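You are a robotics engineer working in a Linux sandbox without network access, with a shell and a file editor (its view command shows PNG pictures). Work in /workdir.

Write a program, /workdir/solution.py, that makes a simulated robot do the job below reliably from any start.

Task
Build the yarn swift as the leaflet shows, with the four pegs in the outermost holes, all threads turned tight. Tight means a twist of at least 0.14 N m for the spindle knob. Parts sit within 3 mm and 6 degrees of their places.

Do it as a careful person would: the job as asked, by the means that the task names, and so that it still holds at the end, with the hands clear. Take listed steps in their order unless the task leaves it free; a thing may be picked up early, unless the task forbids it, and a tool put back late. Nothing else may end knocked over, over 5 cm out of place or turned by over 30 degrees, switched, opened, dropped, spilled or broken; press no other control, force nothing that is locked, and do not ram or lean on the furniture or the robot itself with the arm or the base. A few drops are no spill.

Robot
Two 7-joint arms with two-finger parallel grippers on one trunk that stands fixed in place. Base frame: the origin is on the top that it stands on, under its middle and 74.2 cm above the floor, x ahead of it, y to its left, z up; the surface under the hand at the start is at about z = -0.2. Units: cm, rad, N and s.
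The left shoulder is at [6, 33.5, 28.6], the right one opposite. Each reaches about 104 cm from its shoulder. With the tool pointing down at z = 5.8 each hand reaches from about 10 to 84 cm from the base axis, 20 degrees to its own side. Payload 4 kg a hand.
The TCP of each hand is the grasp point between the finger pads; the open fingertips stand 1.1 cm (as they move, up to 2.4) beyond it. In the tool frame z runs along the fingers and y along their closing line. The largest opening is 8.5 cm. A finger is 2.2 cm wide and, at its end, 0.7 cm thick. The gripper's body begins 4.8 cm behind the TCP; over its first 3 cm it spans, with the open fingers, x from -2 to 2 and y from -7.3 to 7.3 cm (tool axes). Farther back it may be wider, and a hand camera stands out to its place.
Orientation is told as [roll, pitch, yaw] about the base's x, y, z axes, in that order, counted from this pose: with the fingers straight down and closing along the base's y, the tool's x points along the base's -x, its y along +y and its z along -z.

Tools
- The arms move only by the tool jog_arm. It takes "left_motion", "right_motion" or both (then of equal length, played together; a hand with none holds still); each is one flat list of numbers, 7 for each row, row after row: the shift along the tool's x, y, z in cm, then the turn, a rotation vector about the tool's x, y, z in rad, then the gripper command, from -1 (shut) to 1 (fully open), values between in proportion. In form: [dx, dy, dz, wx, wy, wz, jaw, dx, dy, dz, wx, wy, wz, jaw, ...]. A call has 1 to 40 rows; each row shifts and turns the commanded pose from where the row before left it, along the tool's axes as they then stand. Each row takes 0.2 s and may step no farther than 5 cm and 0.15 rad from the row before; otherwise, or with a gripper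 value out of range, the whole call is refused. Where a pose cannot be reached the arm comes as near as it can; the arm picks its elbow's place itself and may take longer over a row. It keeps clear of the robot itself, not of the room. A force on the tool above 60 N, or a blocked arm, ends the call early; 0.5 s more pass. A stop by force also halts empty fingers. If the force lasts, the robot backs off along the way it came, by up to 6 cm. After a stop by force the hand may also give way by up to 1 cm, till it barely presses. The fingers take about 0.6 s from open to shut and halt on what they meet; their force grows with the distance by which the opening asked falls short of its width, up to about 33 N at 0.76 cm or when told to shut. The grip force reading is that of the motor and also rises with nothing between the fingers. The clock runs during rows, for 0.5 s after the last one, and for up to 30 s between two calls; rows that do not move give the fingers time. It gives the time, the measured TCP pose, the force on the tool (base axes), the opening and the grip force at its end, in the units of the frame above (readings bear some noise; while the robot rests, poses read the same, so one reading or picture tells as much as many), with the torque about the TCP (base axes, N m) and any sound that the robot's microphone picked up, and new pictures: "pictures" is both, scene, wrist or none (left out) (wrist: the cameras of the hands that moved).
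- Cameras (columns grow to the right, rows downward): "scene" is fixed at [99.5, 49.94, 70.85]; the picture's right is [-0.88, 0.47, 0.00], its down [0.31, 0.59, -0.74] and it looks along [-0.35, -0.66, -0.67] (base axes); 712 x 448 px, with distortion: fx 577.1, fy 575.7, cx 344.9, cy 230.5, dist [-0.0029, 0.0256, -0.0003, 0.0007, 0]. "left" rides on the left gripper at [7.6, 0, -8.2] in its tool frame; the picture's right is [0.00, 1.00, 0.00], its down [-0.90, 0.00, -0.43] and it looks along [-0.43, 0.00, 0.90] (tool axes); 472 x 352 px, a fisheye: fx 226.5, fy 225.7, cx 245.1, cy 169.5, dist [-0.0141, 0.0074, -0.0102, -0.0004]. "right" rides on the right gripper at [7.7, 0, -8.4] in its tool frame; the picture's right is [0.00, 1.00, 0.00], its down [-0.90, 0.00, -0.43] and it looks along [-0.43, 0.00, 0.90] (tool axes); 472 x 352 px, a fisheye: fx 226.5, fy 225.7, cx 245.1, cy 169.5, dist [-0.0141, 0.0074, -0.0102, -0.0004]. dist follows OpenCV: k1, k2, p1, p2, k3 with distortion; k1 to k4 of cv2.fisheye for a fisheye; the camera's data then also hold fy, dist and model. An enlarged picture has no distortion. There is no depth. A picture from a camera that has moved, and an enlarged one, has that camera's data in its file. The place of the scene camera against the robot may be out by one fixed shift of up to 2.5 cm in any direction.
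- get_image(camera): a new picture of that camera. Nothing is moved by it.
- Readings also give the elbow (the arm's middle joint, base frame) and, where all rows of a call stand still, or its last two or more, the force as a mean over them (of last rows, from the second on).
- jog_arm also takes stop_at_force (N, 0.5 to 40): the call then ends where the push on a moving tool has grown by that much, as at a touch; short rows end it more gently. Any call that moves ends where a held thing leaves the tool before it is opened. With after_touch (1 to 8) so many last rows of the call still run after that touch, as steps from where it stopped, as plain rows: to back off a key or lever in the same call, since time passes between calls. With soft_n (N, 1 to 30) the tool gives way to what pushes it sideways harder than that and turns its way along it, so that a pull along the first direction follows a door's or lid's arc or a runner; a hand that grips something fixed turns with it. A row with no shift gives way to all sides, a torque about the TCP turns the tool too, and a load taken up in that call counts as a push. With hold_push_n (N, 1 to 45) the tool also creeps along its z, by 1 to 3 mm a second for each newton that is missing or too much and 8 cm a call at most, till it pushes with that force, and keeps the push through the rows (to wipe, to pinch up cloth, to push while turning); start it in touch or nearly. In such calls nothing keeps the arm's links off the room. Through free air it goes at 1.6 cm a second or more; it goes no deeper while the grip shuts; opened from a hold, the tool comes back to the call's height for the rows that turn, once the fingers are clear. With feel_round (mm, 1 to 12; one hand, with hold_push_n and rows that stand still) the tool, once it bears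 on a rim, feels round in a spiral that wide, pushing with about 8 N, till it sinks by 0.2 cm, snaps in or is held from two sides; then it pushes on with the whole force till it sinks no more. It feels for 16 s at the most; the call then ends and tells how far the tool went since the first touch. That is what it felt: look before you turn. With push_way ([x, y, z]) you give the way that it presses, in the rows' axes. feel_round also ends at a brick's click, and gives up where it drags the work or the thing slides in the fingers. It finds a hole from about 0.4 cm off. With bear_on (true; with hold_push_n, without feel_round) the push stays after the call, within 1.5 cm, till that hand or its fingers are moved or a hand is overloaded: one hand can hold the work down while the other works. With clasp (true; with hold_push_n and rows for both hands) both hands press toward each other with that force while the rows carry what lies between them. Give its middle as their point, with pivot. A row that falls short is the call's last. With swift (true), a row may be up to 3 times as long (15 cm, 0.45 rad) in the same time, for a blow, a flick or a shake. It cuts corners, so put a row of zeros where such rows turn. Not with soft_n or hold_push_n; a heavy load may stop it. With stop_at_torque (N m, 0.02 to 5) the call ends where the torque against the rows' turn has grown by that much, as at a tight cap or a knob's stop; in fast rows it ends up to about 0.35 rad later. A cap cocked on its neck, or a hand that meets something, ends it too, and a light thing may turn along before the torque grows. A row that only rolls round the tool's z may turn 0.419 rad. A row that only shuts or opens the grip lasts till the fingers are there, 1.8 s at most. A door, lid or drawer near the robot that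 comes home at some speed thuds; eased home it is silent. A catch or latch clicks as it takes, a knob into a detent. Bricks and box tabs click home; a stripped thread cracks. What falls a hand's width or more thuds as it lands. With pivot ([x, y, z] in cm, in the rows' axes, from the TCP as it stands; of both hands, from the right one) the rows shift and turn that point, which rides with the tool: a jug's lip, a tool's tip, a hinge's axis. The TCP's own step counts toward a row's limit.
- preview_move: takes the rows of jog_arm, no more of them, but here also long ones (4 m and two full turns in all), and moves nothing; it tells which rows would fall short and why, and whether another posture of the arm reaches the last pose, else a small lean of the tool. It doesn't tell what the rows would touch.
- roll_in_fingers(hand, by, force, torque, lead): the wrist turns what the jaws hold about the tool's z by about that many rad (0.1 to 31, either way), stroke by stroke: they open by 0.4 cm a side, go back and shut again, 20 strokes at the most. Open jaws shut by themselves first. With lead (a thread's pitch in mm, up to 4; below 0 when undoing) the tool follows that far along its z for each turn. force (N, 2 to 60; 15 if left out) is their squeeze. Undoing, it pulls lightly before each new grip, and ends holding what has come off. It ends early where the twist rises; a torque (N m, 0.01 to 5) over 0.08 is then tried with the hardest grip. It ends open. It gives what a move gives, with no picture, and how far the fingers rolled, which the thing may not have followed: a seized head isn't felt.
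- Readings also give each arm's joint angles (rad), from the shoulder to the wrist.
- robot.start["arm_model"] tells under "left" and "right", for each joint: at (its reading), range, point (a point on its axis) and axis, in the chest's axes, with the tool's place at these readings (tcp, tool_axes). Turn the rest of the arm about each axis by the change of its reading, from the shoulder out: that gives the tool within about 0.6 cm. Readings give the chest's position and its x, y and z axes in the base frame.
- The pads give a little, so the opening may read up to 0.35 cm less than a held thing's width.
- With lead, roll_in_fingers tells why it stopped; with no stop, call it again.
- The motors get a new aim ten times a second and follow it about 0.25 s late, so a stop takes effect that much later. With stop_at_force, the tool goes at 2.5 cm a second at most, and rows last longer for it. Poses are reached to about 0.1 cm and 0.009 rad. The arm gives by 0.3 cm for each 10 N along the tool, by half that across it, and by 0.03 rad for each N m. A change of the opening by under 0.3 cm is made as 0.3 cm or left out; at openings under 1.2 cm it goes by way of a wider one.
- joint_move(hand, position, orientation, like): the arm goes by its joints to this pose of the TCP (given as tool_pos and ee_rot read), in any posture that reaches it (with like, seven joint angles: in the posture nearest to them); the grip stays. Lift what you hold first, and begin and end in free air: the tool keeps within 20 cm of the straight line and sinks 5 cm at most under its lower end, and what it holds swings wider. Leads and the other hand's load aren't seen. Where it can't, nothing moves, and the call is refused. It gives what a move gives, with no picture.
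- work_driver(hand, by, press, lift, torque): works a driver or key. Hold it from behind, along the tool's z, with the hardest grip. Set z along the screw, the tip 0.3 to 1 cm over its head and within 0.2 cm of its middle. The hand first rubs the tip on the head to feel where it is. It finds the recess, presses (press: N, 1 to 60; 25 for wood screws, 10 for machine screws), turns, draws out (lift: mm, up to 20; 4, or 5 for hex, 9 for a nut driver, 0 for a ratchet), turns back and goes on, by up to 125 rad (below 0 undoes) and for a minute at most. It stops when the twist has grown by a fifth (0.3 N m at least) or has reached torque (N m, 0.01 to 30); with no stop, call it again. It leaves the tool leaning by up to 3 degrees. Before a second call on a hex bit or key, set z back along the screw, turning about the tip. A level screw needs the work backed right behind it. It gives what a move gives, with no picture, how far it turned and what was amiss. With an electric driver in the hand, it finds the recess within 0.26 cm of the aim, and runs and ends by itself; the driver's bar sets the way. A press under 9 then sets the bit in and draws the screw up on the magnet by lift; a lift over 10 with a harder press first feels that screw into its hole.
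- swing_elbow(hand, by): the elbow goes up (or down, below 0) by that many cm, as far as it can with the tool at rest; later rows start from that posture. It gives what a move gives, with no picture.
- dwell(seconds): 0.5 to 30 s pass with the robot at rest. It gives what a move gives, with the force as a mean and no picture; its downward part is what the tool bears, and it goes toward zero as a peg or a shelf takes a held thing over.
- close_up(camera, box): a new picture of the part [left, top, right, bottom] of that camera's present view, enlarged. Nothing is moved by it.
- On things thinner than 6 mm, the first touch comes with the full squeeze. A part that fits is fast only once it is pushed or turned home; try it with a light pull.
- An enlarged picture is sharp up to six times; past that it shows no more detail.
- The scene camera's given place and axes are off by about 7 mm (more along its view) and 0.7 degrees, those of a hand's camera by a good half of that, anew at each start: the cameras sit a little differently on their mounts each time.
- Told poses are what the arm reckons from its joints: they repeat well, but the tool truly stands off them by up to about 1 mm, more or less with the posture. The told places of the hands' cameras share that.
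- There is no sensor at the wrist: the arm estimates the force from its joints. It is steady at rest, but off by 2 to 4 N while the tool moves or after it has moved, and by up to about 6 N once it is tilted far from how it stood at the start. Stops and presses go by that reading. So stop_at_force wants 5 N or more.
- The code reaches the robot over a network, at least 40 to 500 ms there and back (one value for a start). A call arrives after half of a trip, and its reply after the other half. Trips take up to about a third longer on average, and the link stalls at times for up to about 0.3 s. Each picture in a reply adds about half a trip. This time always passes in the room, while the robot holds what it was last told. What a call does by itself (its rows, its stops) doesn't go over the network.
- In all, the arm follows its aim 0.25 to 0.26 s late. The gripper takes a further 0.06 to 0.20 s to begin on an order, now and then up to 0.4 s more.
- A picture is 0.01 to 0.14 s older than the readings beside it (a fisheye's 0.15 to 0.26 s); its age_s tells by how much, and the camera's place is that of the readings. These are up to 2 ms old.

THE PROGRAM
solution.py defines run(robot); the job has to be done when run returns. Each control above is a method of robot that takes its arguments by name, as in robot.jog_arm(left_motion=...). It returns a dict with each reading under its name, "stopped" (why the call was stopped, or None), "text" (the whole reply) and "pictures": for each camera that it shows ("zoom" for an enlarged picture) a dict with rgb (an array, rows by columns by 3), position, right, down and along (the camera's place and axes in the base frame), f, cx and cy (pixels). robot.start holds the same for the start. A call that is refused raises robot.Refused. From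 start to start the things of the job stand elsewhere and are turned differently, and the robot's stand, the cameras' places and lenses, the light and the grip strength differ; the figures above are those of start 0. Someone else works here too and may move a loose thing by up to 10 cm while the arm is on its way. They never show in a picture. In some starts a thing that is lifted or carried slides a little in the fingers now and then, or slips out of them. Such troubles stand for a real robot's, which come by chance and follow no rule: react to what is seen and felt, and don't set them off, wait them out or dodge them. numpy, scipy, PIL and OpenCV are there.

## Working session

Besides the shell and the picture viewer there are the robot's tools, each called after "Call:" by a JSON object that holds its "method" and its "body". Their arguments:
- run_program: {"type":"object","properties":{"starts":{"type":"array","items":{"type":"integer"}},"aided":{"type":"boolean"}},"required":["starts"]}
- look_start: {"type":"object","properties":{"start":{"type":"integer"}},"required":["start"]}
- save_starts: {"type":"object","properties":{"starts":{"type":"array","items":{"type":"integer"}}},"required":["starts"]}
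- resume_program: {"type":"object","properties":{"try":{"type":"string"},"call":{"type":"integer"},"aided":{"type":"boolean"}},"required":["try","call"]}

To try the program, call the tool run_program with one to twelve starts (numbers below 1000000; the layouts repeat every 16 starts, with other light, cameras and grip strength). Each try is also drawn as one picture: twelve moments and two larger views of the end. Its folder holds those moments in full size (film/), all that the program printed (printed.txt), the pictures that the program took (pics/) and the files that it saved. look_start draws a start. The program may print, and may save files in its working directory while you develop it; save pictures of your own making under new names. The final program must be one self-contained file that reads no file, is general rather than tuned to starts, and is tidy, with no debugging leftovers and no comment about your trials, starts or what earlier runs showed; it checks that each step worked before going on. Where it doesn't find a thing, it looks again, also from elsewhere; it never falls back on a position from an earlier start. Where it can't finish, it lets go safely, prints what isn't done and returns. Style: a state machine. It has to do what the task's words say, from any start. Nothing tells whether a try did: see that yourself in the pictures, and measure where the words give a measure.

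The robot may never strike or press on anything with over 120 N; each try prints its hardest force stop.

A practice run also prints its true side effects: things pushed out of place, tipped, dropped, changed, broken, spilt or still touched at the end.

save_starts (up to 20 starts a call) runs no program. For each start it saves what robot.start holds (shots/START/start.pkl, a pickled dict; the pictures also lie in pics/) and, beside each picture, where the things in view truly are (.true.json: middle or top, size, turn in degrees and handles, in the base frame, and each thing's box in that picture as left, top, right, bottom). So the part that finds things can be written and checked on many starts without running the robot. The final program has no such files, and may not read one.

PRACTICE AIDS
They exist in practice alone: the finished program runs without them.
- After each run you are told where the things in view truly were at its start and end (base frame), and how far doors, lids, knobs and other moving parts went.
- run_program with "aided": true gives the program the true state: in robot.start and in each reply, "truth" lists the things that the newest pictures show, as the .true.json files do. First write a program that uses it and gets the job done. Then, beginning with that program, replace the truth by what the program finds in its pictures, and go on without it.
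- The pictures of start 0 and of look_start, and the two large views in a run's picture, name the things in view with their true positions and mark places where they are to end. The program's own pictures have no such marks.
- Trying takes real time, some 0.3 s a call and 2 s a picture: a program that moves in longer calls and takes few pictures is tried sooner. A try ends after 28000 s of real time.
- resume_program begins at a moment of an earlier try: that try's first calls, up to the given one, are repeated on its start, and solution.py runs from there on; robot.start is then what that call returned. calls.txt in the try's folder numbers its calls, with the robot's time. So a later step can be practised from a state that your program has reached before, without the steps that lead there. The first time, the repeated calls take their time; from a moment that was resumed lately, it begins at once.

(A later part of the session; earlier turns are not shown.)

Call:
{"method": "run_program", "body": {"starts": [308,309,310,311,312,313,314,315,316,317,318,319]}}

```text
start 308: the program ran to its end; ended at 1028 s after 490 calls; force stops 0; side effects: none; picture: runs/049_start308/film.png
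truly, at the start (base frame, cm): cross foot middle [68.9, -16.8, 1.6], turned 95.0 degrees; spacer bush middle [61.1, 1.6, 2.0], turned 68.0 degrees; dark swift arm middle [53.7, -12.8, 1.6], turned 95.0 degrees; pale swift arm middle [46.6, -13.4, 1.6], turned 95.0 degrees; nylon collar middle [69.7, 2.6, 1.1], turned 1.0 degrees; yarn peg middle [63.3, 42.9, 6.4], turned 95.0 degrees; yarn peg middle [56.7, 42.4, 6.4], turned 95.0 degrees; yarn peg middle [50.0, 41.8, 6.4], turned 95.0 degrees; yarn peg middle [43.3, 41.2, 6.4], turned 95.0 degrees; spindle knob middle [61.6, -24.9, 1.7], turned 113.0 degrees; swift base middle [55.2, 20.9, 5.0], turned 95.0 degrees; yarn swift leaflet middle [18.9, -5.5, 12.0], turned 94.0 degrees; yarn swift project board middle [56.4, 6.6, 1.1], turned 95.0 degrees; duster middle [34.0, 60.9, 1.2], its own corners [[40.0, 59.3, 0.9], [38.7, 67.4, -0.3], [26.6, 53.6, -0.3], [32.4, 46.9, -0.1]], 32% lying open
truly, at the end (base frame, cm): cross foot middle [55.5, 20.7, 1.6], turned 3.0 degrees; dark swift arm middle [55.4, 20.7, 6.2], turned 137.0 degrees; pale swift arm middle [55.4, 20.7, 6.2], turned -133.0 degrees; nylon collar middle [55.5, 20.7, 7.6], turned 23.0 degrees; yarn peg middle [42.8, 32.4, 11.0], turned 62.0 degrees; yarn peg middle [67.2, 33.4, 10.9], turned 122.0 degrees; yarn peg middle [43.7, 8.0, 10.9], turned 137.0 degrees; yarn peg middle [68.1, 9.0, 11.0], turned 107.0 degrees; spindle knob middle [55.5, 20.7, 9.3], turned 28.0 degrees; purple band t-shirt middle [43.0, -54.2, 4.0], its own corners (two of the hem, then the upper outer ends) [[56.0, -53.2, 0.1], [42.4, -56.8, -0.2], [52.2, -41.2, -0.2], [51.4, -60.0, -0.2]], the middle of its top edge [30.0, -52.5, 0.2], 13% lying open; duster middle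 [34.0, 60.9, 1.2], its own corners [[40.0, 59.3, 0.9], [38.7, 67.4, -0.3], [26.6, 53.6, -0.3], [32.4, 46.9, -0.1]], 32% lying open
The swift is built.

start 309: the program ran to its end; ended at 1183 s after 566 calls; force stops 0; side effects: none; picture: runs/049_start309/film.png
truly, at the start (base frame, cm): cross foot middle [69.6, -15.5, 1.4], turned 90.0 degrees; spacer bush middle [70.4, 7.1, 1.8], turned -141.0 degrees; dark swift arm middle [54.5, -10.1, 1.4], turned 90.0 degrees; pale swift arm middle [47.2, -10.1, 1.4], turned 90.0 degrees; nylon collar middle [64.2, 1.9, 0.9], turned -111.0 degrees; yarn peg middle [69.2, 45.6, 6.3], turned 90.0 degrees; yarn peg middle [62.4, 45.6, 6.3], turned 90.0 degrees; yarn peg middle [55.6, 45.6, 6.3], turned 90.0 degrees; yarn peg middle [48.7, 45.6, 6.3], turned 90.0 degrees; spindle knob middle [74.4, -1.9, 1.5], turned 146.0 degrees; yarn swift leaflet middle [23.0, -2.9, 12.8], turned 79.0 degrees; yarn swift project board middle [58.9, 9.3, 0.9], turned 90.0 degrees; swift base middle [58.9, 24.0, 4.9], turned 90.0 degrees
truly, at the end (base frame, cm): cross foot middle [59.1, 23.9, 1.4], turned 1.0 degrees; dark swift arm middle [59.1, 23.9, 6.1], turned 135.0 degrees; pale swift arm middle [59.1, 23.9, 6.0], turned -135.0 degrees; nylon collar middle [59.0, 23.9, 7.5], turned -96.0 degrees; yarn peg middle [71.5, 36.2, 10.9], turned 75.0 degrees; yarn peg middle [46.7, 36.3, 10.9], turned 75.0 degrees; yarn peg middle [46.6, 11.4, 10.9], turned 60.0 degrees; yarn peg middle [71.4, 11.5, 10.9], turned 34.0 degrees; spindle knob middle [59.1, 23.9, 9.3], turned 167.0 degrees; purple band t-shirt middle [40.2, -50.1, 3.8], its own corners (two of the hem, then the upper outer ends) [[53.3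, -50.2, -0.1], [39.5, -52.6, -0.4], [50.6, -37.9, -0.5], [48.2, -56.6, -0.5]], the middle of its top edge [27.4, -47.2, -0.1], 13% lying open; duster middle [41.4, 65.3, 0.9], its own corners [[47.2, 63.3, 0.7], [46.6, 71.4, -0.5], [33.3, 58.8, -0.5], [38.5, 51.6, -0.3]], 32% lying open
The swift is built.

start 310: the program ran to its end; ended at 1009 s after 504 calls; force stops 0; side effects: none; picture: runs/049_start310/film.png
truly, at the start (base frame, cm): cross foot middle [68.2, -25.3, 1.1], turned 88.0 degrees; spacer bush middle [64.0, -6.0, 1.5], turned -136.0 degrees; dark swift arm middle [53.4, -19.5, 1.1], turned 88.0 degrees; pale swift arm middle [45.0, -23.5, 1.1], turned -92.0 degrees; nylon collar middle [59.3, -22.8, 0.6], turned 177.0 degrees; yarn peg middle [69.7, 35.1, 6.0], turned 88.0 degrees; yarn peg middle [63.0, 35.3, 6.0], turned 88.0 degrees; yarn peg middle [56.2, 35.5, 6.0], turned 88.0 degrees; yarn peg middle [49.5, 35.8, 6.0], turned 88.0 degrees; spindle knob middle [73.4, -19.0, 1.2], turned 123.0 degrees; swift base middle [58.9, 14.0, 4.6], turned 88.0 degrees; yarn swift leaflet middle [24.3, -4.3, 11.5], turned 94.0 degrees; yarn swift project board middle [58.4, -0.4, 0.6], turned 88.0 degrees; purple band t-shirt middle [37.9, -59.3, 3.6], its own corners (two of the hem, then the upper outer ends) [[50.9, -59.8, -0.4], [37.0, -61.7, -0.6], [48.6, -47.4, -0.7], [45.6, -66.0, -0.7]], the middle of its top edge [25.2, -56.0, -0.3], 13% lying open
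truly, at the end (base frame, cm): cross foot middle [59.1, 13.9, 1.1], turned 0.0 degrees; dark swift arm middle [59.1, 13.9, 5.8], turned 134.0 degrees; pale swift arm middle [59.1, 13.9, 5.7], turned -136.0 degrees; nylon collar middle [59.1, 13.9, 7.2], turned -151.0 degrees; yarn peg middle [71.6, 25.9, 10.6], turned 89.0 degrees; yarn peg middle [47.0, 26.4, 10.6], turned 14.0 degrees; yarn peg middle [71.1, 1.4, 10.6], turned 14.0 degrees; yarn peg middle [46.6, 1.8, 10.6], turned 74.0 degrees; spindle knob middle [59.1, 13.9, 8.9], turned 168.0 degrees; purple band t-shirt middle [37.9, -59.3, 3.6], its own corners (two of the hem, then the upper outer ends) [[50.9, -59.8, -0.4], [37.0, -61.7, -0.6], [48.6, -47.4, -0.7], [45.6, -66.0, -0.7]], the middle of its top edge [25.2, -56.0, -0.3], 13% lying open; duster middle [42.7, 56.1, 0.7], its own corners [[48.4, 53.8, 0.4], [48.0, 62.0, -0.7], [34.4, 49.8, -0.7], [39.4, 42.4, -0.6]], 32% lying open
bush: it is no longer where it was
The swift is built.

start 311: the program ran to its end; ended at 1110 s after 576 calls; force stops 0; side effects: none; picture: runs/049_start311/film.png
truly, at the start (base frame, cm): cross foot middle [75.1, -31.2, 1.4], turned -94.0 degrees; spacer bush middle [63.3, -13.3, 2.0], turned 15.0 degrees; dark swift arm middle [54.2, -26.5, 1.6], turned 95.0 degrees; pale swift arm middle [48.4, -32.0, 1.6], turned 91.0 degrees; nylon collar middle [65.9, -29.4, 1.1], turned 144.0 degrees; yarn peg middle [63.7, 27.9, 6.2], turned 95.0 degrees; yarn peg middle [57.2, 27.3, 6.2], turned 95.0 degrees; yarn peg middle [50.7, 26.8, 6.2], turned 95.0 degrees; yarn peg middle [44.2, 26.2, 6.2], turned 95.0 degrees; spindle knob middle [62.3, -8.2, 1.7], turned 2.0 degrees; swift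 base middle [55.7, 6.4, 4.9], turned 95.0 degrees; yarn swift leaflet middle [26.5, -22.2, 13.4], turned 93.0 degrees; yarn swift project board middle [56.8, -7.5, 1.1], turned 95.0 degrees; duster middle [34.6, 46.7, 1.2], its own corners [[40.5, 45.2, 0.9], [39.2, 53.2, -0.2], [27.1, 39.5, -0.2], [32.9, 32.8, 0.0]], 32% lying open
truly, at the end (base frame, cm): cross foot middle [55.9, 6.6, 1.6], turned -171.0 degrees; spacer bush middle [55.9, 6.7, 3.8], turned 37.0 degrees; dark swift arm middle [55.8, 6.7, 6.1], turned -39.0 degrees; pale swift arm middle [55.8, 6.7, 6.0], turned 51.0 degrees; nylon collar middle [55.9, 6.7, 7.4], turned 176.0 degrees; yarn peg middle [66.5, 19.7, 10.7], turned 65.0 degrees; yarn peg middle [42.8, 17.4, 10.7], turned 156.0 degrees; yarn peg middle [68.8, -4.0, 10.7], turned 35.0 degrees; yarn peg middle [45.2, -6.3, 10.7], turned -10.0 degrees; spindle knob middle [55.9, 6.6, 9.1], turned -91.0 degrees; duster middle [34.6, 46.7, 1.2], its own corners [[40.5, 45.2, 0.9], [39.2, 53.2, -0.2], [27.1, 39.5, -0.2], [32.9, 32.8, 0.0]], 32% lying open; purple band t-shirt middle [43.4, -68.4, 4.1], its own corners (two of the hem, then the upper outer ends) [[56.4, -67.4, 0.2], [42.8, -70.9, -0.1], [52.6, -55.3, -0.2], [51.8, -74.1, -0.2]], the middle of its top edge [30.4, -66.6, 0.2], 13% lying open; yarn swift leaflet middle [26.5, -22.2, 13.4], turned 93.0 degrees
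The swift is built.

start 312: the program ran to its end; ended at 1176 s after 567 calls; force stops 0; side effects: none; picture: runs/049_start312/film.png
truly, at the start (base frame, cm): cross foot middle [76.6, -3.9, 0.6], turned -89.0 degrees; spacer bush middle [64.7, -0.4, 1.4], turned -126.0 degrees; dark swift arm middle [54.3, -22.2, 1.0], turned 91.0 degrees; pale swift arm middle [47.0, -10.8, 1.0], turned -94.0 degrees; nylon collar middle [62.7, -31.5, 0.5], turned 172.0 degrees; yarn peg middle [69.9, 36.3, 5.7], turned 90.0 degrees; yarn peg middle [63.3, 36.3, 5.7], turned 90.0 degrees; yarn peg middle [56.8, 36.3, 5.7], turned 90.0 degrees; yarn peg middle [50.3, 36.4, 5.7], turned 90.0 degrees; spindle knob middle [68.1, -11.0, 1.1], turned 73.0 degrees; yarn swift leaflet middle [27.4, -16.8, 12.7], turned 99.0 degrees; yarn swift project board middle [60.1, 1.7, 0.5], turned 90.0 degrees; swift base middle [60.1, 15.7, 4.4], turned 90.0 degrees
truly, at the end (base frame, cm): cross foot middle [60.1, 15.4, 1.0], turned 1.0 degrees; dark swift arm middle [60.1, 15.4, 5.5], turned 136.0 degrees; pale swift arm middle [60.1, 15.4, 5.5], turned 46.0 degrees; nylon collar middle [60.1, 15.4, 6.9], turned -142.0 degrees; yarn peg middle [71.9, 27.4, 10.1], turned 91.0 degrees; yarn peg middle [48.1, 27.1, 10.1], turned 16.0 degrees; yarn peg middle [72.1, 3.7, 10.1], turned 16.0 degrees; yarn peg middle [48.4, 3.4, 10.1], turned 78.0 degrees; spindle knob middle [60.1, 15.4, 8.5], turned 119.0 degrees; purple band t-shirt middle [41.5, -57.8, 3.5], its own corners (two of the hem, then the upper outer ends) [[54.6, -57.9, -0.4], [40.7, -60.3, -0.7], [51.8, -45.6, -0.8], [49.4, -64.2, -0.8]], the middle of its top edge [28.7, -54.9, -0.4], 13%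 lying open; duster middle [42.5, 57.6, 0.6], its own corners [[48.2, 55.6, 0.4], [47.6, 63.8, -0.8], [34.4, 51.1, -0.8], [39.6, 43.9, -0.6]], 32% lying open
cross foot: it doesn't go on in this grip
The swift is built.

start 313: the program ran to its end; ended at 1048 s after 527 calls; force stops 0; side effects: none; picture: runs/049_start313/film.png
truly, at the start (base frame, cm): cross foot middle [80.2, -20.7, 1.8], turned -56.0 degrees; spacer bush middle [65.9, -17.2, 2.2], turned 13.0 degrees; dark swift arm middle [60.0, -23.3, 1.8], turned 135.0 degrees; pale swift arm middle [54.9, -28.5, 1.8], turned 135.0 degrees; nylon collar middle [55.9, 1.1, 1.3], turned -45.0 degrees; yarn peg middle [30.7, 26.6, 6.7], turned 135.0 degrees; yarn peg middle [25.9, 21.7, 6.7], turned 135.0 degrees; yarn peg middle [21.1, 16.8, 6.7], turned 135.0 degrees; yarn peg middle [16.2, 12.0, 6.7], turned 135.0 degrees; spindle knob middle [52.0, -7.6, 1.9], turned 18.0 degrees; yarn swift leaflet middle [36.3, -39.8, 12.5], turned 130.0 degrees; yarn swift project board middle [49.3, -6.4, 1.3], turned 135.0 degrees; swift base middle [38.9, 4.0, 5.3], turned 135.0 degrees
truly, at the end (base frame, cm): cross foot middle [39.0, 3.8, 1.8], turned -134.0 degrees; spacer bush middle [39.1, 3.8, 4.1], turned 57.0 degrees; dark swift arm middle [39.0, 3.8, 6.5], turned -180.0 degrees; pale swift arm middle [39.0, 3.8, 6.5], turned -90.0 degrees; nylon collar middle [39.1, 3.8, 7.9], turned -27.0 degrees; yarn peg middle [21.5, 3.7, 11.4], turned 133.0 degrees; yarn peg middle [39.0, 21.4, 11.3], turned 105.0 degrees; yarn peg middle [39.0, -13.8, 11.4], turned 105.0 degrees; yarn peg middle [56.6, 3.9, 11.4], turned 135.0 degrees; spindle knob middle [39.0, 3.8, 9.7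], turned -109.0 degrees; yarn swift leaflet middle [36.3, -39.8, 12.5], turned 130.0 degrees
dark arm: stopped in row 4 (right hand): the held thing left the tool; the commanded pose is now the measured one
The swift is built.

start 314: the program ran to its end; ended at 1145 s after 568 calls; force stops 0; side effects: none; picture: runs/049_start314/film.png
truly, at the start (base frame, cm): cross foot middle [67.4, -26.7, 1.2], turned 87.0 degrees; spacer bush middle [70.0, -3.7, 1.6], turned -48.0 degrees; dark swift arm middle [51.7, -17.7, 1.2], turned 89.0 degrees; pale swift arm middle [46.2, -20.3, 1.2], turned 87.0 degrees; nylon collar middle [61.5, -21.0, 0.7], turned -95.0 degrees; yarn peg middle [70.1, 32.0, 5.9], turned 87.0 degrees; yarn peg middle [63.6, 32.3, 5.9], turned 87.0 degrees; yarn peg middle [57.1, 32.7, 5.9], turned 87.0 degrees; yarn peg middle [50.5, 33.0, 5.9], turned 87.0 degrees; spindle knob middle [61.1, -30.0, 1.3], turned -79.0 degrees; yarn swift leaflet middle [27.9, -21.3, 11.6], turned 92.0 degrees; yarn swift project board middle [58.4, -2.3, 0.7], turned 87.0 degrees; swift base middle [59.2, 11.8, 4.5], turned 87.0 degrees; duster middle [43.9, 54.6, 0.8], its own corners [[49.5, 52.2, 0.5], [49.4, 60.4, -0.6], [35.5, 48.4, -0.6], [40.3, 41.0, -0.5]], 32% lying open
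truly, at the end (base frame, cm): cross foot middle [59.4, 11.6, 1.2], turned 177.0 degrees; dark swift arm middle [59.4, 11.6, 5.7], turned -48.0 degrees; pale swift arm middle [59.4, 11.6, 5.6], turned 43.0 degrees; nylon collar middle [59.4, 11.6, 7.1], turned -63.0 degrees; yarn peg middle [71.8, 23.0, 10.3], turned 88.0 degrees; yarn peg middle [48.1, 24.1, 10.3], turned -7.0 degrees; yarn peg middle [70.7, -0.8, 10.3], turned 13.0 degrees; yarn peg middle [47.0, 0.2, 10.3], turned 118.0 degrees; spindle knob middle [59.4, 11.6, 8.7], turned 53.0 degrees; purple band t-shirt middle [36.7, -60.7, 3.7], its own corners (two of the hem, then the upper outer ends) [[49.7, -61.4, -0.3], [35.8, -63.1, -0.5], [47.6, -49.0, -0.6], [44.2, -67.5, -0.6]], the middle of its top edge [24.0, -57.1, -0.2], 13% lying open; duster middle [43.9, 54.6, 0.8], its own corners [[49.5, 52.2, 0.5], [49.4, 60.4, -0.6], [35.5, 48.4, -0.6], [40.3, 41.0, -0.5]], 32% lying open; yarn swift leaflet middle [27.9, -21.3, 11.6], turned 92.0 degrees
The swift is built.

start 315: the program ran to its end; ended at 983 s after 492 calls; force stops 0; side effects: wj amp knob on the floor; picture: runs/049_start315/film.png
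truly, at the start (base frame, cm): cross foot middle [69.0, -27.5, 1.1], turned 95.0 degrees; spacer bush middle [63.3, -25.4, 1.5], turned 112.0 degrees; dark swift arm middle [50.7, -5.9, 1.1], turned -84.0 degrees; pale swift arm middle [46.4, -24.3, 1.1], turned 95.0 degrees; nylon collar middle [72.8, -15.0, 0.7], turned 158.0 degrees; yarn peg middle [62.8, 32.7, 6.0], turned 95.0 degrees; yarn peg middle [56.1, 32.1, 6.0], turned 95.0 degrees; yarn peg middle [49.4, 31.4, 6.0], turned 95.0 degrees; yarn peg middle [42.7, 30.8, 6.0], turned 95.0 degrees; spindle knob middle [61.3, -15.5, 1.2], turned 126.0 degrees; yarn swift leaflet middle [25.9, -23.8, 12.3], turned 103.0 degrees; swift base middle [54.8, 10.4, 4.6], turned 95.0 degrees; yarn swift project board middle [56.1, -4.0, 0.7], turned 95.0 degrees; duster middle [33.3, 50.0, 0.7], its own corners [[39.3, 48.5, 0.4], [37.9, 56.6, -0.7], [25.9, 42.7, -0.7], [31.8, 36.1, -0.5]], 32% lying open
truly, at the end (base frame, cm): cross foot middle [55.1, 10.4, 1.1], turned 5.0 degrees; spacer bush middle [55.1, 10.4, 3.5], turned 151.0 degrees; dark swift arm middle [55.1, 10.4, 5.8], turned -40.0 degrees; pale swift arm middle [55.0, 10.4, 5.8], turned 50.0 degrees; nylon collar middle [55.0, 10.4, 7.2], turned -179.0 degrees; yarn peg middle [41.8, 21.5, 10.6], turned 140.0 degrees; yarn peg middle [66.2, 23.7, 10.6], turned 125.0 degrees; yarn peg middle [43.8, -2.9, 10.6], turned -25.0 degrees; yarn peg middle [68.3, -0.9, 10.6], turned 20.0 degrees; spindle knob middle [55.1, 10.4, 8.9], turned 106.0 degrees; purple band t-shirt middle [43.3, -65.0, 3.6], its own corners (two of the hem, then the upper outer ends) [[56.3, -63.8, -0.3], [42.8, -67.5, -0.6], [52.4, -51.8, -0.7], [51.8, -70.6, -0.7]],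 the middle of its top edge [30.3, -63.3, -0.3], 13% lying open; duster middle [33.3, 50.0, 0.7], its own corners [[39.3, 48.5, 0.4], [37.9, 56.6, -0.7], [25.9, 42.7, -0.7], [31.8, 36.1, -0.5]], 32% lying open; yarn swift leaflet middle [25.9, -23.8, 12.3], turned 103.0 degrees
The swift is built.

start 316: the program ran to its end; ended at 1001 s after 504 calls; force stops 0; side effects: none; picture: runs/049_start316/film.png
truly, at the start (base frame, cm): cross foot middle [72.8, -4.4, 1.0], turned 91.0 degrees; spacer bush middle [70.8, 11.7, 1.8], turned 38.0 degrees; dark swift arm middle [65.3, 2.8, 1.4], turned 93.0 degrees; pale swift arm middle [45.0, -1.9, 1.4], turned 85.0 degrees; nylon collar middle [59.9, -8.4, 0.9], turned 32.0 degrees; yarn peg middle [65.4, 45.3, 6.1], turned 91.0 degrees; yarn peg middle [58.8, 45.2, 6.1], turned 91.0 degrees; yarn peg middle [52.2, 45.1, 6.1], turned 91.0 degrees; yarn peg middle [45.7, 45.0, 6.1], turned 91.0 degrees; spindle knob middle [53.0, -18.4, 1.5], turned -148.0 degrees; purple band t-shirt middle [38.2, -49.5, 3.9], its own corners (two of the hem, then the upper outer ends) [[51.2, -49.4, 0.0], [37.4, -52.0, -0.3], [48.3, -37.1, -0.4], [46.2, -55.8, -0.4]], the middle of its top edge [25.3, -46.8, 0.0], 13% lying open; swift base middle [55.8, 24.3, 4.8], turned 91.0 degrees; folded purple t-shirt middle [54.4, -79.9, 2.5], turned 92.0 degrees; folded purple t-shirt middle [53.8, -79.1, 0.4], turned 89.0 degrees; duster middle [37.6, 66.0, 1.0], its own corners [[43.4, 64.0, 0.8], [42.8, 72.1, -0.4], [29.7, 59.3, -0.4], [35.0, 52.2, -0.2]], 32% lying open; yarn swift project board middle [56.0, 10.2, 0.9], turned 91.0 degrees
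truly, at the end (base frame, cm): cross foot middle [56.0, 24.2, 1.4], turned 1.0 degrees; spacer bush middle [56.0, 24.1, 3.7], turned 56.0 degrees; dark swift arm middle [56.0, 24.1, 5.9], turned -43.0 degrees; pale swift arm middle [56.0, 24.1, 5.9], turned -133.0 degrees; nylon collar middle [56.0, 24.1, 7.3], turned 59.0 degrees; yarn peg middle [67.6, 36.5, 10.6], turned 62.0 degrees; yarn peg middle [43.8, 35.7, 10.6], turned 91.0 degrees; yarn peg middle [68.3, 12.6, 10.6], turned 106.0 degrees; yarn peg middle [44.4, 11.9, 10.6], turned 46.0 degrees; spindle knob middle [56.0, 24.2, 9.0], turned -111.0 degrees; purple band t-shirt middle [38.2, -49.5, 3.9], its own corners (two of the hem, then the upper outer ends) [[51.2, -49.4, 0.0], [37.4, -52.0, -0.3], [48.3, -37.1, -0.4], [46.2, -55.8, -0.4]], the middle of its top edge [25.3, -46.8, 0.0], 13% lying open; duster middle [37.6, 66.0, 1.0], its own corners [[43.4, 64.0, 0.8], [42.8, 72.1, -0.4], [29.7, 59.3, -0.4], [35.0, 52.2, -0.2]], 32% lying open; swift base middle [56.0, 24.2, 4.8], turned 91.0 degrees
The swift is built.

start 317: the program ran to its end; ended at 1103 s after 552 calls; force stops 0; side effects: none; picture: runs/049_start317/film.png
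truly, at the start (base frame, cm): cross foot middle [66.9, -27.3, 1.4], turned 81.0 degrees; spacer bush middle [75.4, -10.2, 1.0], turned -83.0 degrees; dark swift arm middle [52.6, -16.5, 1.4], turned 88.0 degrees; pale swift arm middle [45.6, -16.2, 1.4], turned 88.0 degrees; nylon collar middle [62.1, 0.4, 0.9], turned 119.0 degrees; yarn peg middle [68.5, 36.2, 6.1], turned 88.0 degrees; yarn peg middle [62.0, 36.5, 6.1], turned 88.0 degrees; yarn peg middle [55.5, 36.7, 6.1], turned 88.0 degrees; yarn peg middle [49.0, 36.9, 6.1], turned 88.0 degrees; spindle knob middle [59.9, -15.4, 1.5], turned -94.0 degrees; yarn swift leaflet middle [22.1, -4.1, 13.1], turned 101.0 degrees; swift base middle [58.0, 15.9, 4.7], turned 88.0 degrees; yarn swift project board middle [57.5, 2.0, 0.9], turned 88.0 degrees
truly, at the end (base frame, cm): cross foot middle [58.2, 15.7, 1.4], turned -25.0 degrees; spacer bush middle [58.2, 15.8, 3.6], turned -150.0 degrees; dark swift arm middle [58.1, 15.8, 5.9], turned 113.0 degrees; pale swift arm middle [58.1, 15.8, 5.9], turned -157.0 degrees; nylon collar middle [58.2, 15.8, 7.2], turned 118.0 degrees; yarn peg middle [51.6, 31.2, 10.5], turned 53.0 degrees; yarn peg middle [73.6, 22.2, 10.5], turned 53.0 degrees; yarn peg middle [42.7, 9.3, 10.5], turned -37.0 degrees; yarn peg middle [64.7, 0.3, 10.5], turned 111.0 degrees; spindle knob middle [58.2, 15.8, 8.9], turned -62.0 degrees; purple band t-shirt middle [36.8, -56.8, 3.9], its own corners (two of the hem, then the upper outer ends) [[49.9, -57.4, 0.0], [35.9, -59.3, -0.3], [47.5, -45.0, -0.4], [44.5, -63.5, -0.4]], the middle of its top edge [24.1, -53.5, 0.0], 13% lying open; duster middle [41.9, 58.5, 1.0], its own corners [[47.6, 56.3, 0.8], [47.3, 64.4, -0.4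], [33.6, 52.3, -0.4], [38.6, 44.9, -0.2]], 32% lying open
The swift is built.

start 318: the program ran to its end; ended at 977 s after 506 calls; force stops 0; side effects: none; picture: runs/049_start318/film.png
truly, at the start (base frame, cm): cross foot middle [68.0, -36.4, 1.6], turned 90.0 degrees; spacer bush middle [63.5, -27.3, 2.0], turned 80.0 degrees; dark swift arm middle [53.4, -31.1, 1.6], turned 90.0 degrees; pale swift arm middle [46.4, -31.1, 1.6], turned 90.0 degrees; nylon collar middle [61.3, -14.1, 1.2], turned -64.0 degrees; yarn peg middle [67.9, 22.7, 6.4], turned 90.0 degrees; yarn peg middle [61.3, 22.7, 6.4], turned 90.0 degrees; yarn peg middle [54.7, 22.8, 6.4], turned 90.0 degrees; yarn peg middle [48.1, 22.8, 6.4], turned 90.0 degrees; spindle knob middle [73.2, -27.7, 1.7], turned 34.0 degrees; yarn swift leaflet middle [27.7, -31.4, 13.6], turned 93.0 degrees; yarn swift project board middle [57.8, -12.3, 1.2], turned 90.0 degrees; swift base middle [57.9, 1.8, 5.0], turned 90.0 degrees
truly, at the end (base frame, cm): cross foot middle [58.1, 1.9, 1.6], turned 179.0 degrees; spacer bush middle [58.1, 1.9, 3.9], turned 143.0 degrees; dark swift arm middle [58.1, 1.9, 6.2], turned -46.0 degrees; pale swift arm middle [58.1, 1.9, 6.1], turned 44.0 degrees; nylon collar middle [58.1, 1.9, 7.6], turned -115.0 degrees; yarn peg middle [46.4, 14.2, 10.9], turned 44.0 degrees; yarn peg middle [70.4, 13.7, 10.9], turned 59.0 degrees; yarn peg middle [45.8, -9.7, 10.9], turned 27.0 degrees; yarn peg middle [69.8, -10.4, 10.9], turned 89.0 degrees; spindle knob middle [58.1, 1.9, 9.3], turned -1.0 degrees; duster middle [40.5, 43.7, 1.3], its own corners [[46.2, 41.6, 1.0], [45.7, 49.8, -0.2], [32.4, 37.2, -0.2], [37.6, 30.0, 0.0]],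 32% lying open; yarn swift leaflet middle [27.7, -31.4, 13.6], turned 93.0 degrees; purple band t-shirt middle [38.9, -71.7, 4.1], its own corners (two of the hem, then the upper outer ends) [[52.0, -71.8, 0.2], [38.2, -74.2, -0.1], [49.3, -59.5, -0.1], [46.8, -78.2, -0.1]], the middle of its top edge [26.1, -68.8, 0.3], 13% lying open
The swift is built.

start 319: the program ran to its end; ended at 1214 s after 535 calls; force stops 0; side effects: none; picture: runs/049_start319/film.png
truly, at the start (base frame, cm): cross foot middle [70.2, -17.9, 1.4], turned 97.0 degrees; spacer bush middle [61.4, 8.1, 1.8], turned -30.0 degrees; dark swift arm middle [54.3, -14.3, 1.4], turned 97.0 degrees; pale swift arm middle [46.9, -15.2, 1.4], turned 97.0 degrees; nylon collar middle [59.1, 2.0, 0.9], turned 162.0 degrees; yarn peg middle [62.6, 43.8, 6.3], turned 97.0 degrees; yarn peg middle [55.7, 43.0, 6.3], turned 97.0 degrees; yarn peg middle [48.8, 42.2, 6.3], turned 97.0 degrees; yarn peg middle [41.9, 41.4, 6.3], turned 97.0 degrees; spindle knob middle [59.9, -11.2, 1.5], turned -33.0 degrees; yarn swift leaflet middle [19.3, -4.1, 12.9], turned 101.0 degrees; yarn swift project board middle [56.5, 5.9, 0.9], turned 97.0 degrees; swift base middle [54.7, 20.7, 4.9], turned 97.0 degrees; duster middle [32.5, 59.5, 0.9], its own corners [[38.5, 58.1, 0.6], [37.0, 66.1, -0.5], [25.3, 52.0, -0.5], [31.3, 45.5, -0.4]], 32% lying open
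truly, at the end (base frame, cm): cross foot middle [54.8, 20.5, 1.4], turned 4.0 degrees; spacer bush middle [54.8, 20.5, 3.8], turned -108.0 degrees; dark swift arm middle [54.8, 20.5, 6.1], turned 138.0 degrees; pale swift arm middle [54.8, 20.5, 6.1], turned -132.0 degrees; nylon collar middle [54.8, 20.5, 7.6], turned -180.0 degrees; yarn peg middle [41.5, 32.3, 11.1], turned 19.0 degrees; yarn peg middle [66.7, 33.8, 11.1], turned 124.0 degrees; yarn peg middle [43.0, 7.1, 11.1], turned 64.0 degrees; yarn peg middle [68.2, 8.6, 11.1], turned 109.0 degrees; spindle knob middle [54.8, 20.5, 9.4], turned 12.0 degrees; purple band t-shirt middle [44.9, -55.3, 3.8], its own corners (two of the hem, then the upper outer ends) [[57.9, -53.9, -0.2], [44.4, -57.8, -0.4], [53.7, -42.0, -0.5], [53.5, -60.8, -0.5]], the middle of its top edge [31.8, -53.9, -0.1], 13% lying open; duster middle [32.5, 59.5, 0.9], its own corners [[38.5, 58.1, 0.6], [37.0, 66.1, -0.5], [25.3, 52.0, -0.5], [31.3, 45.5, -0.4]], 32% lying open
The swift is built.
```

View /workdir/runs/049_start317/film.png

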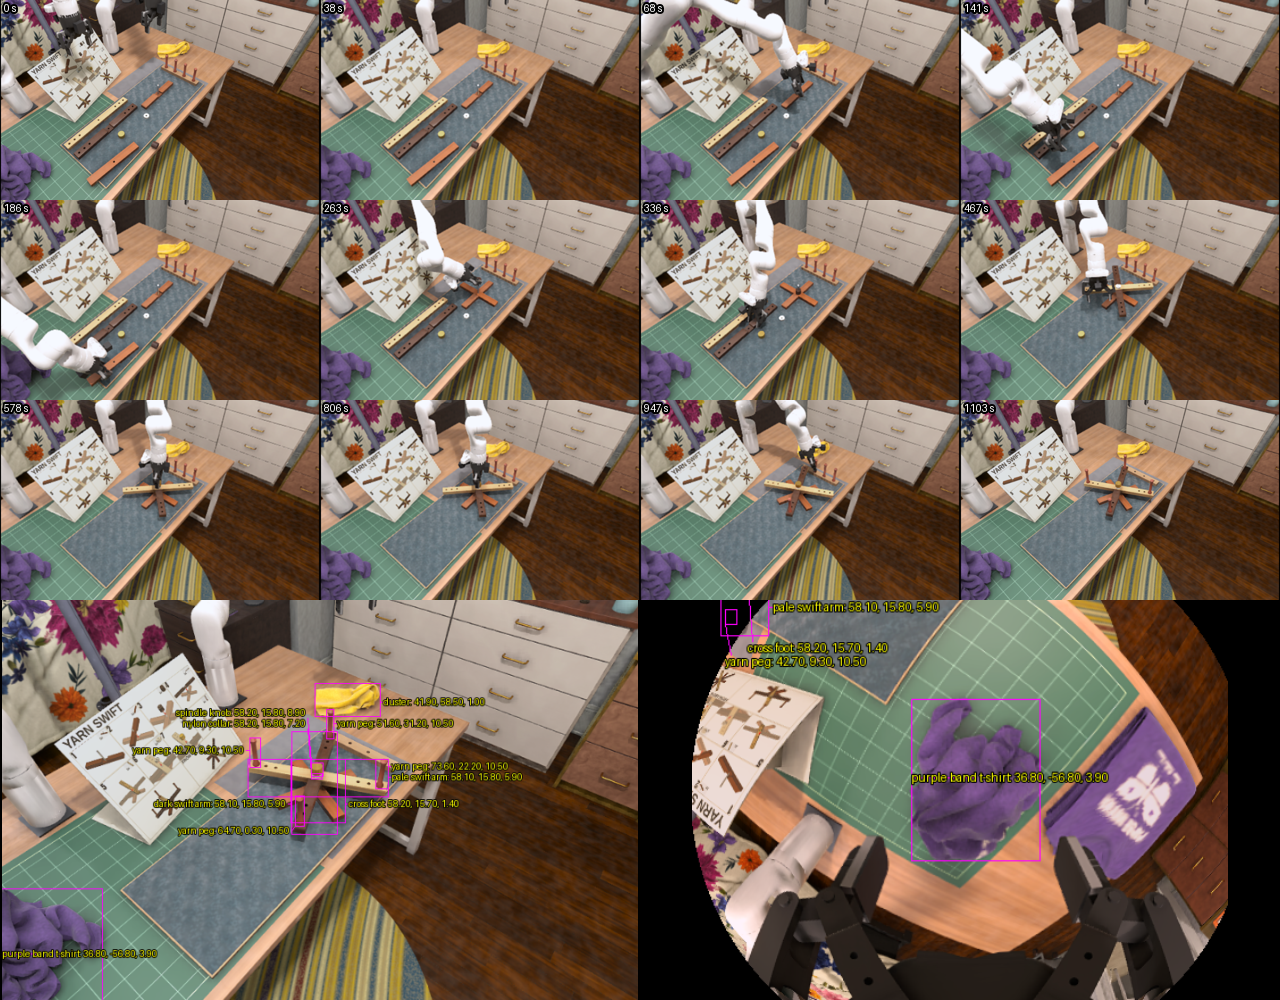

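```bash
cd /workdir && cp solution.py bak/solution_049.py
```

```text
(no output)
```

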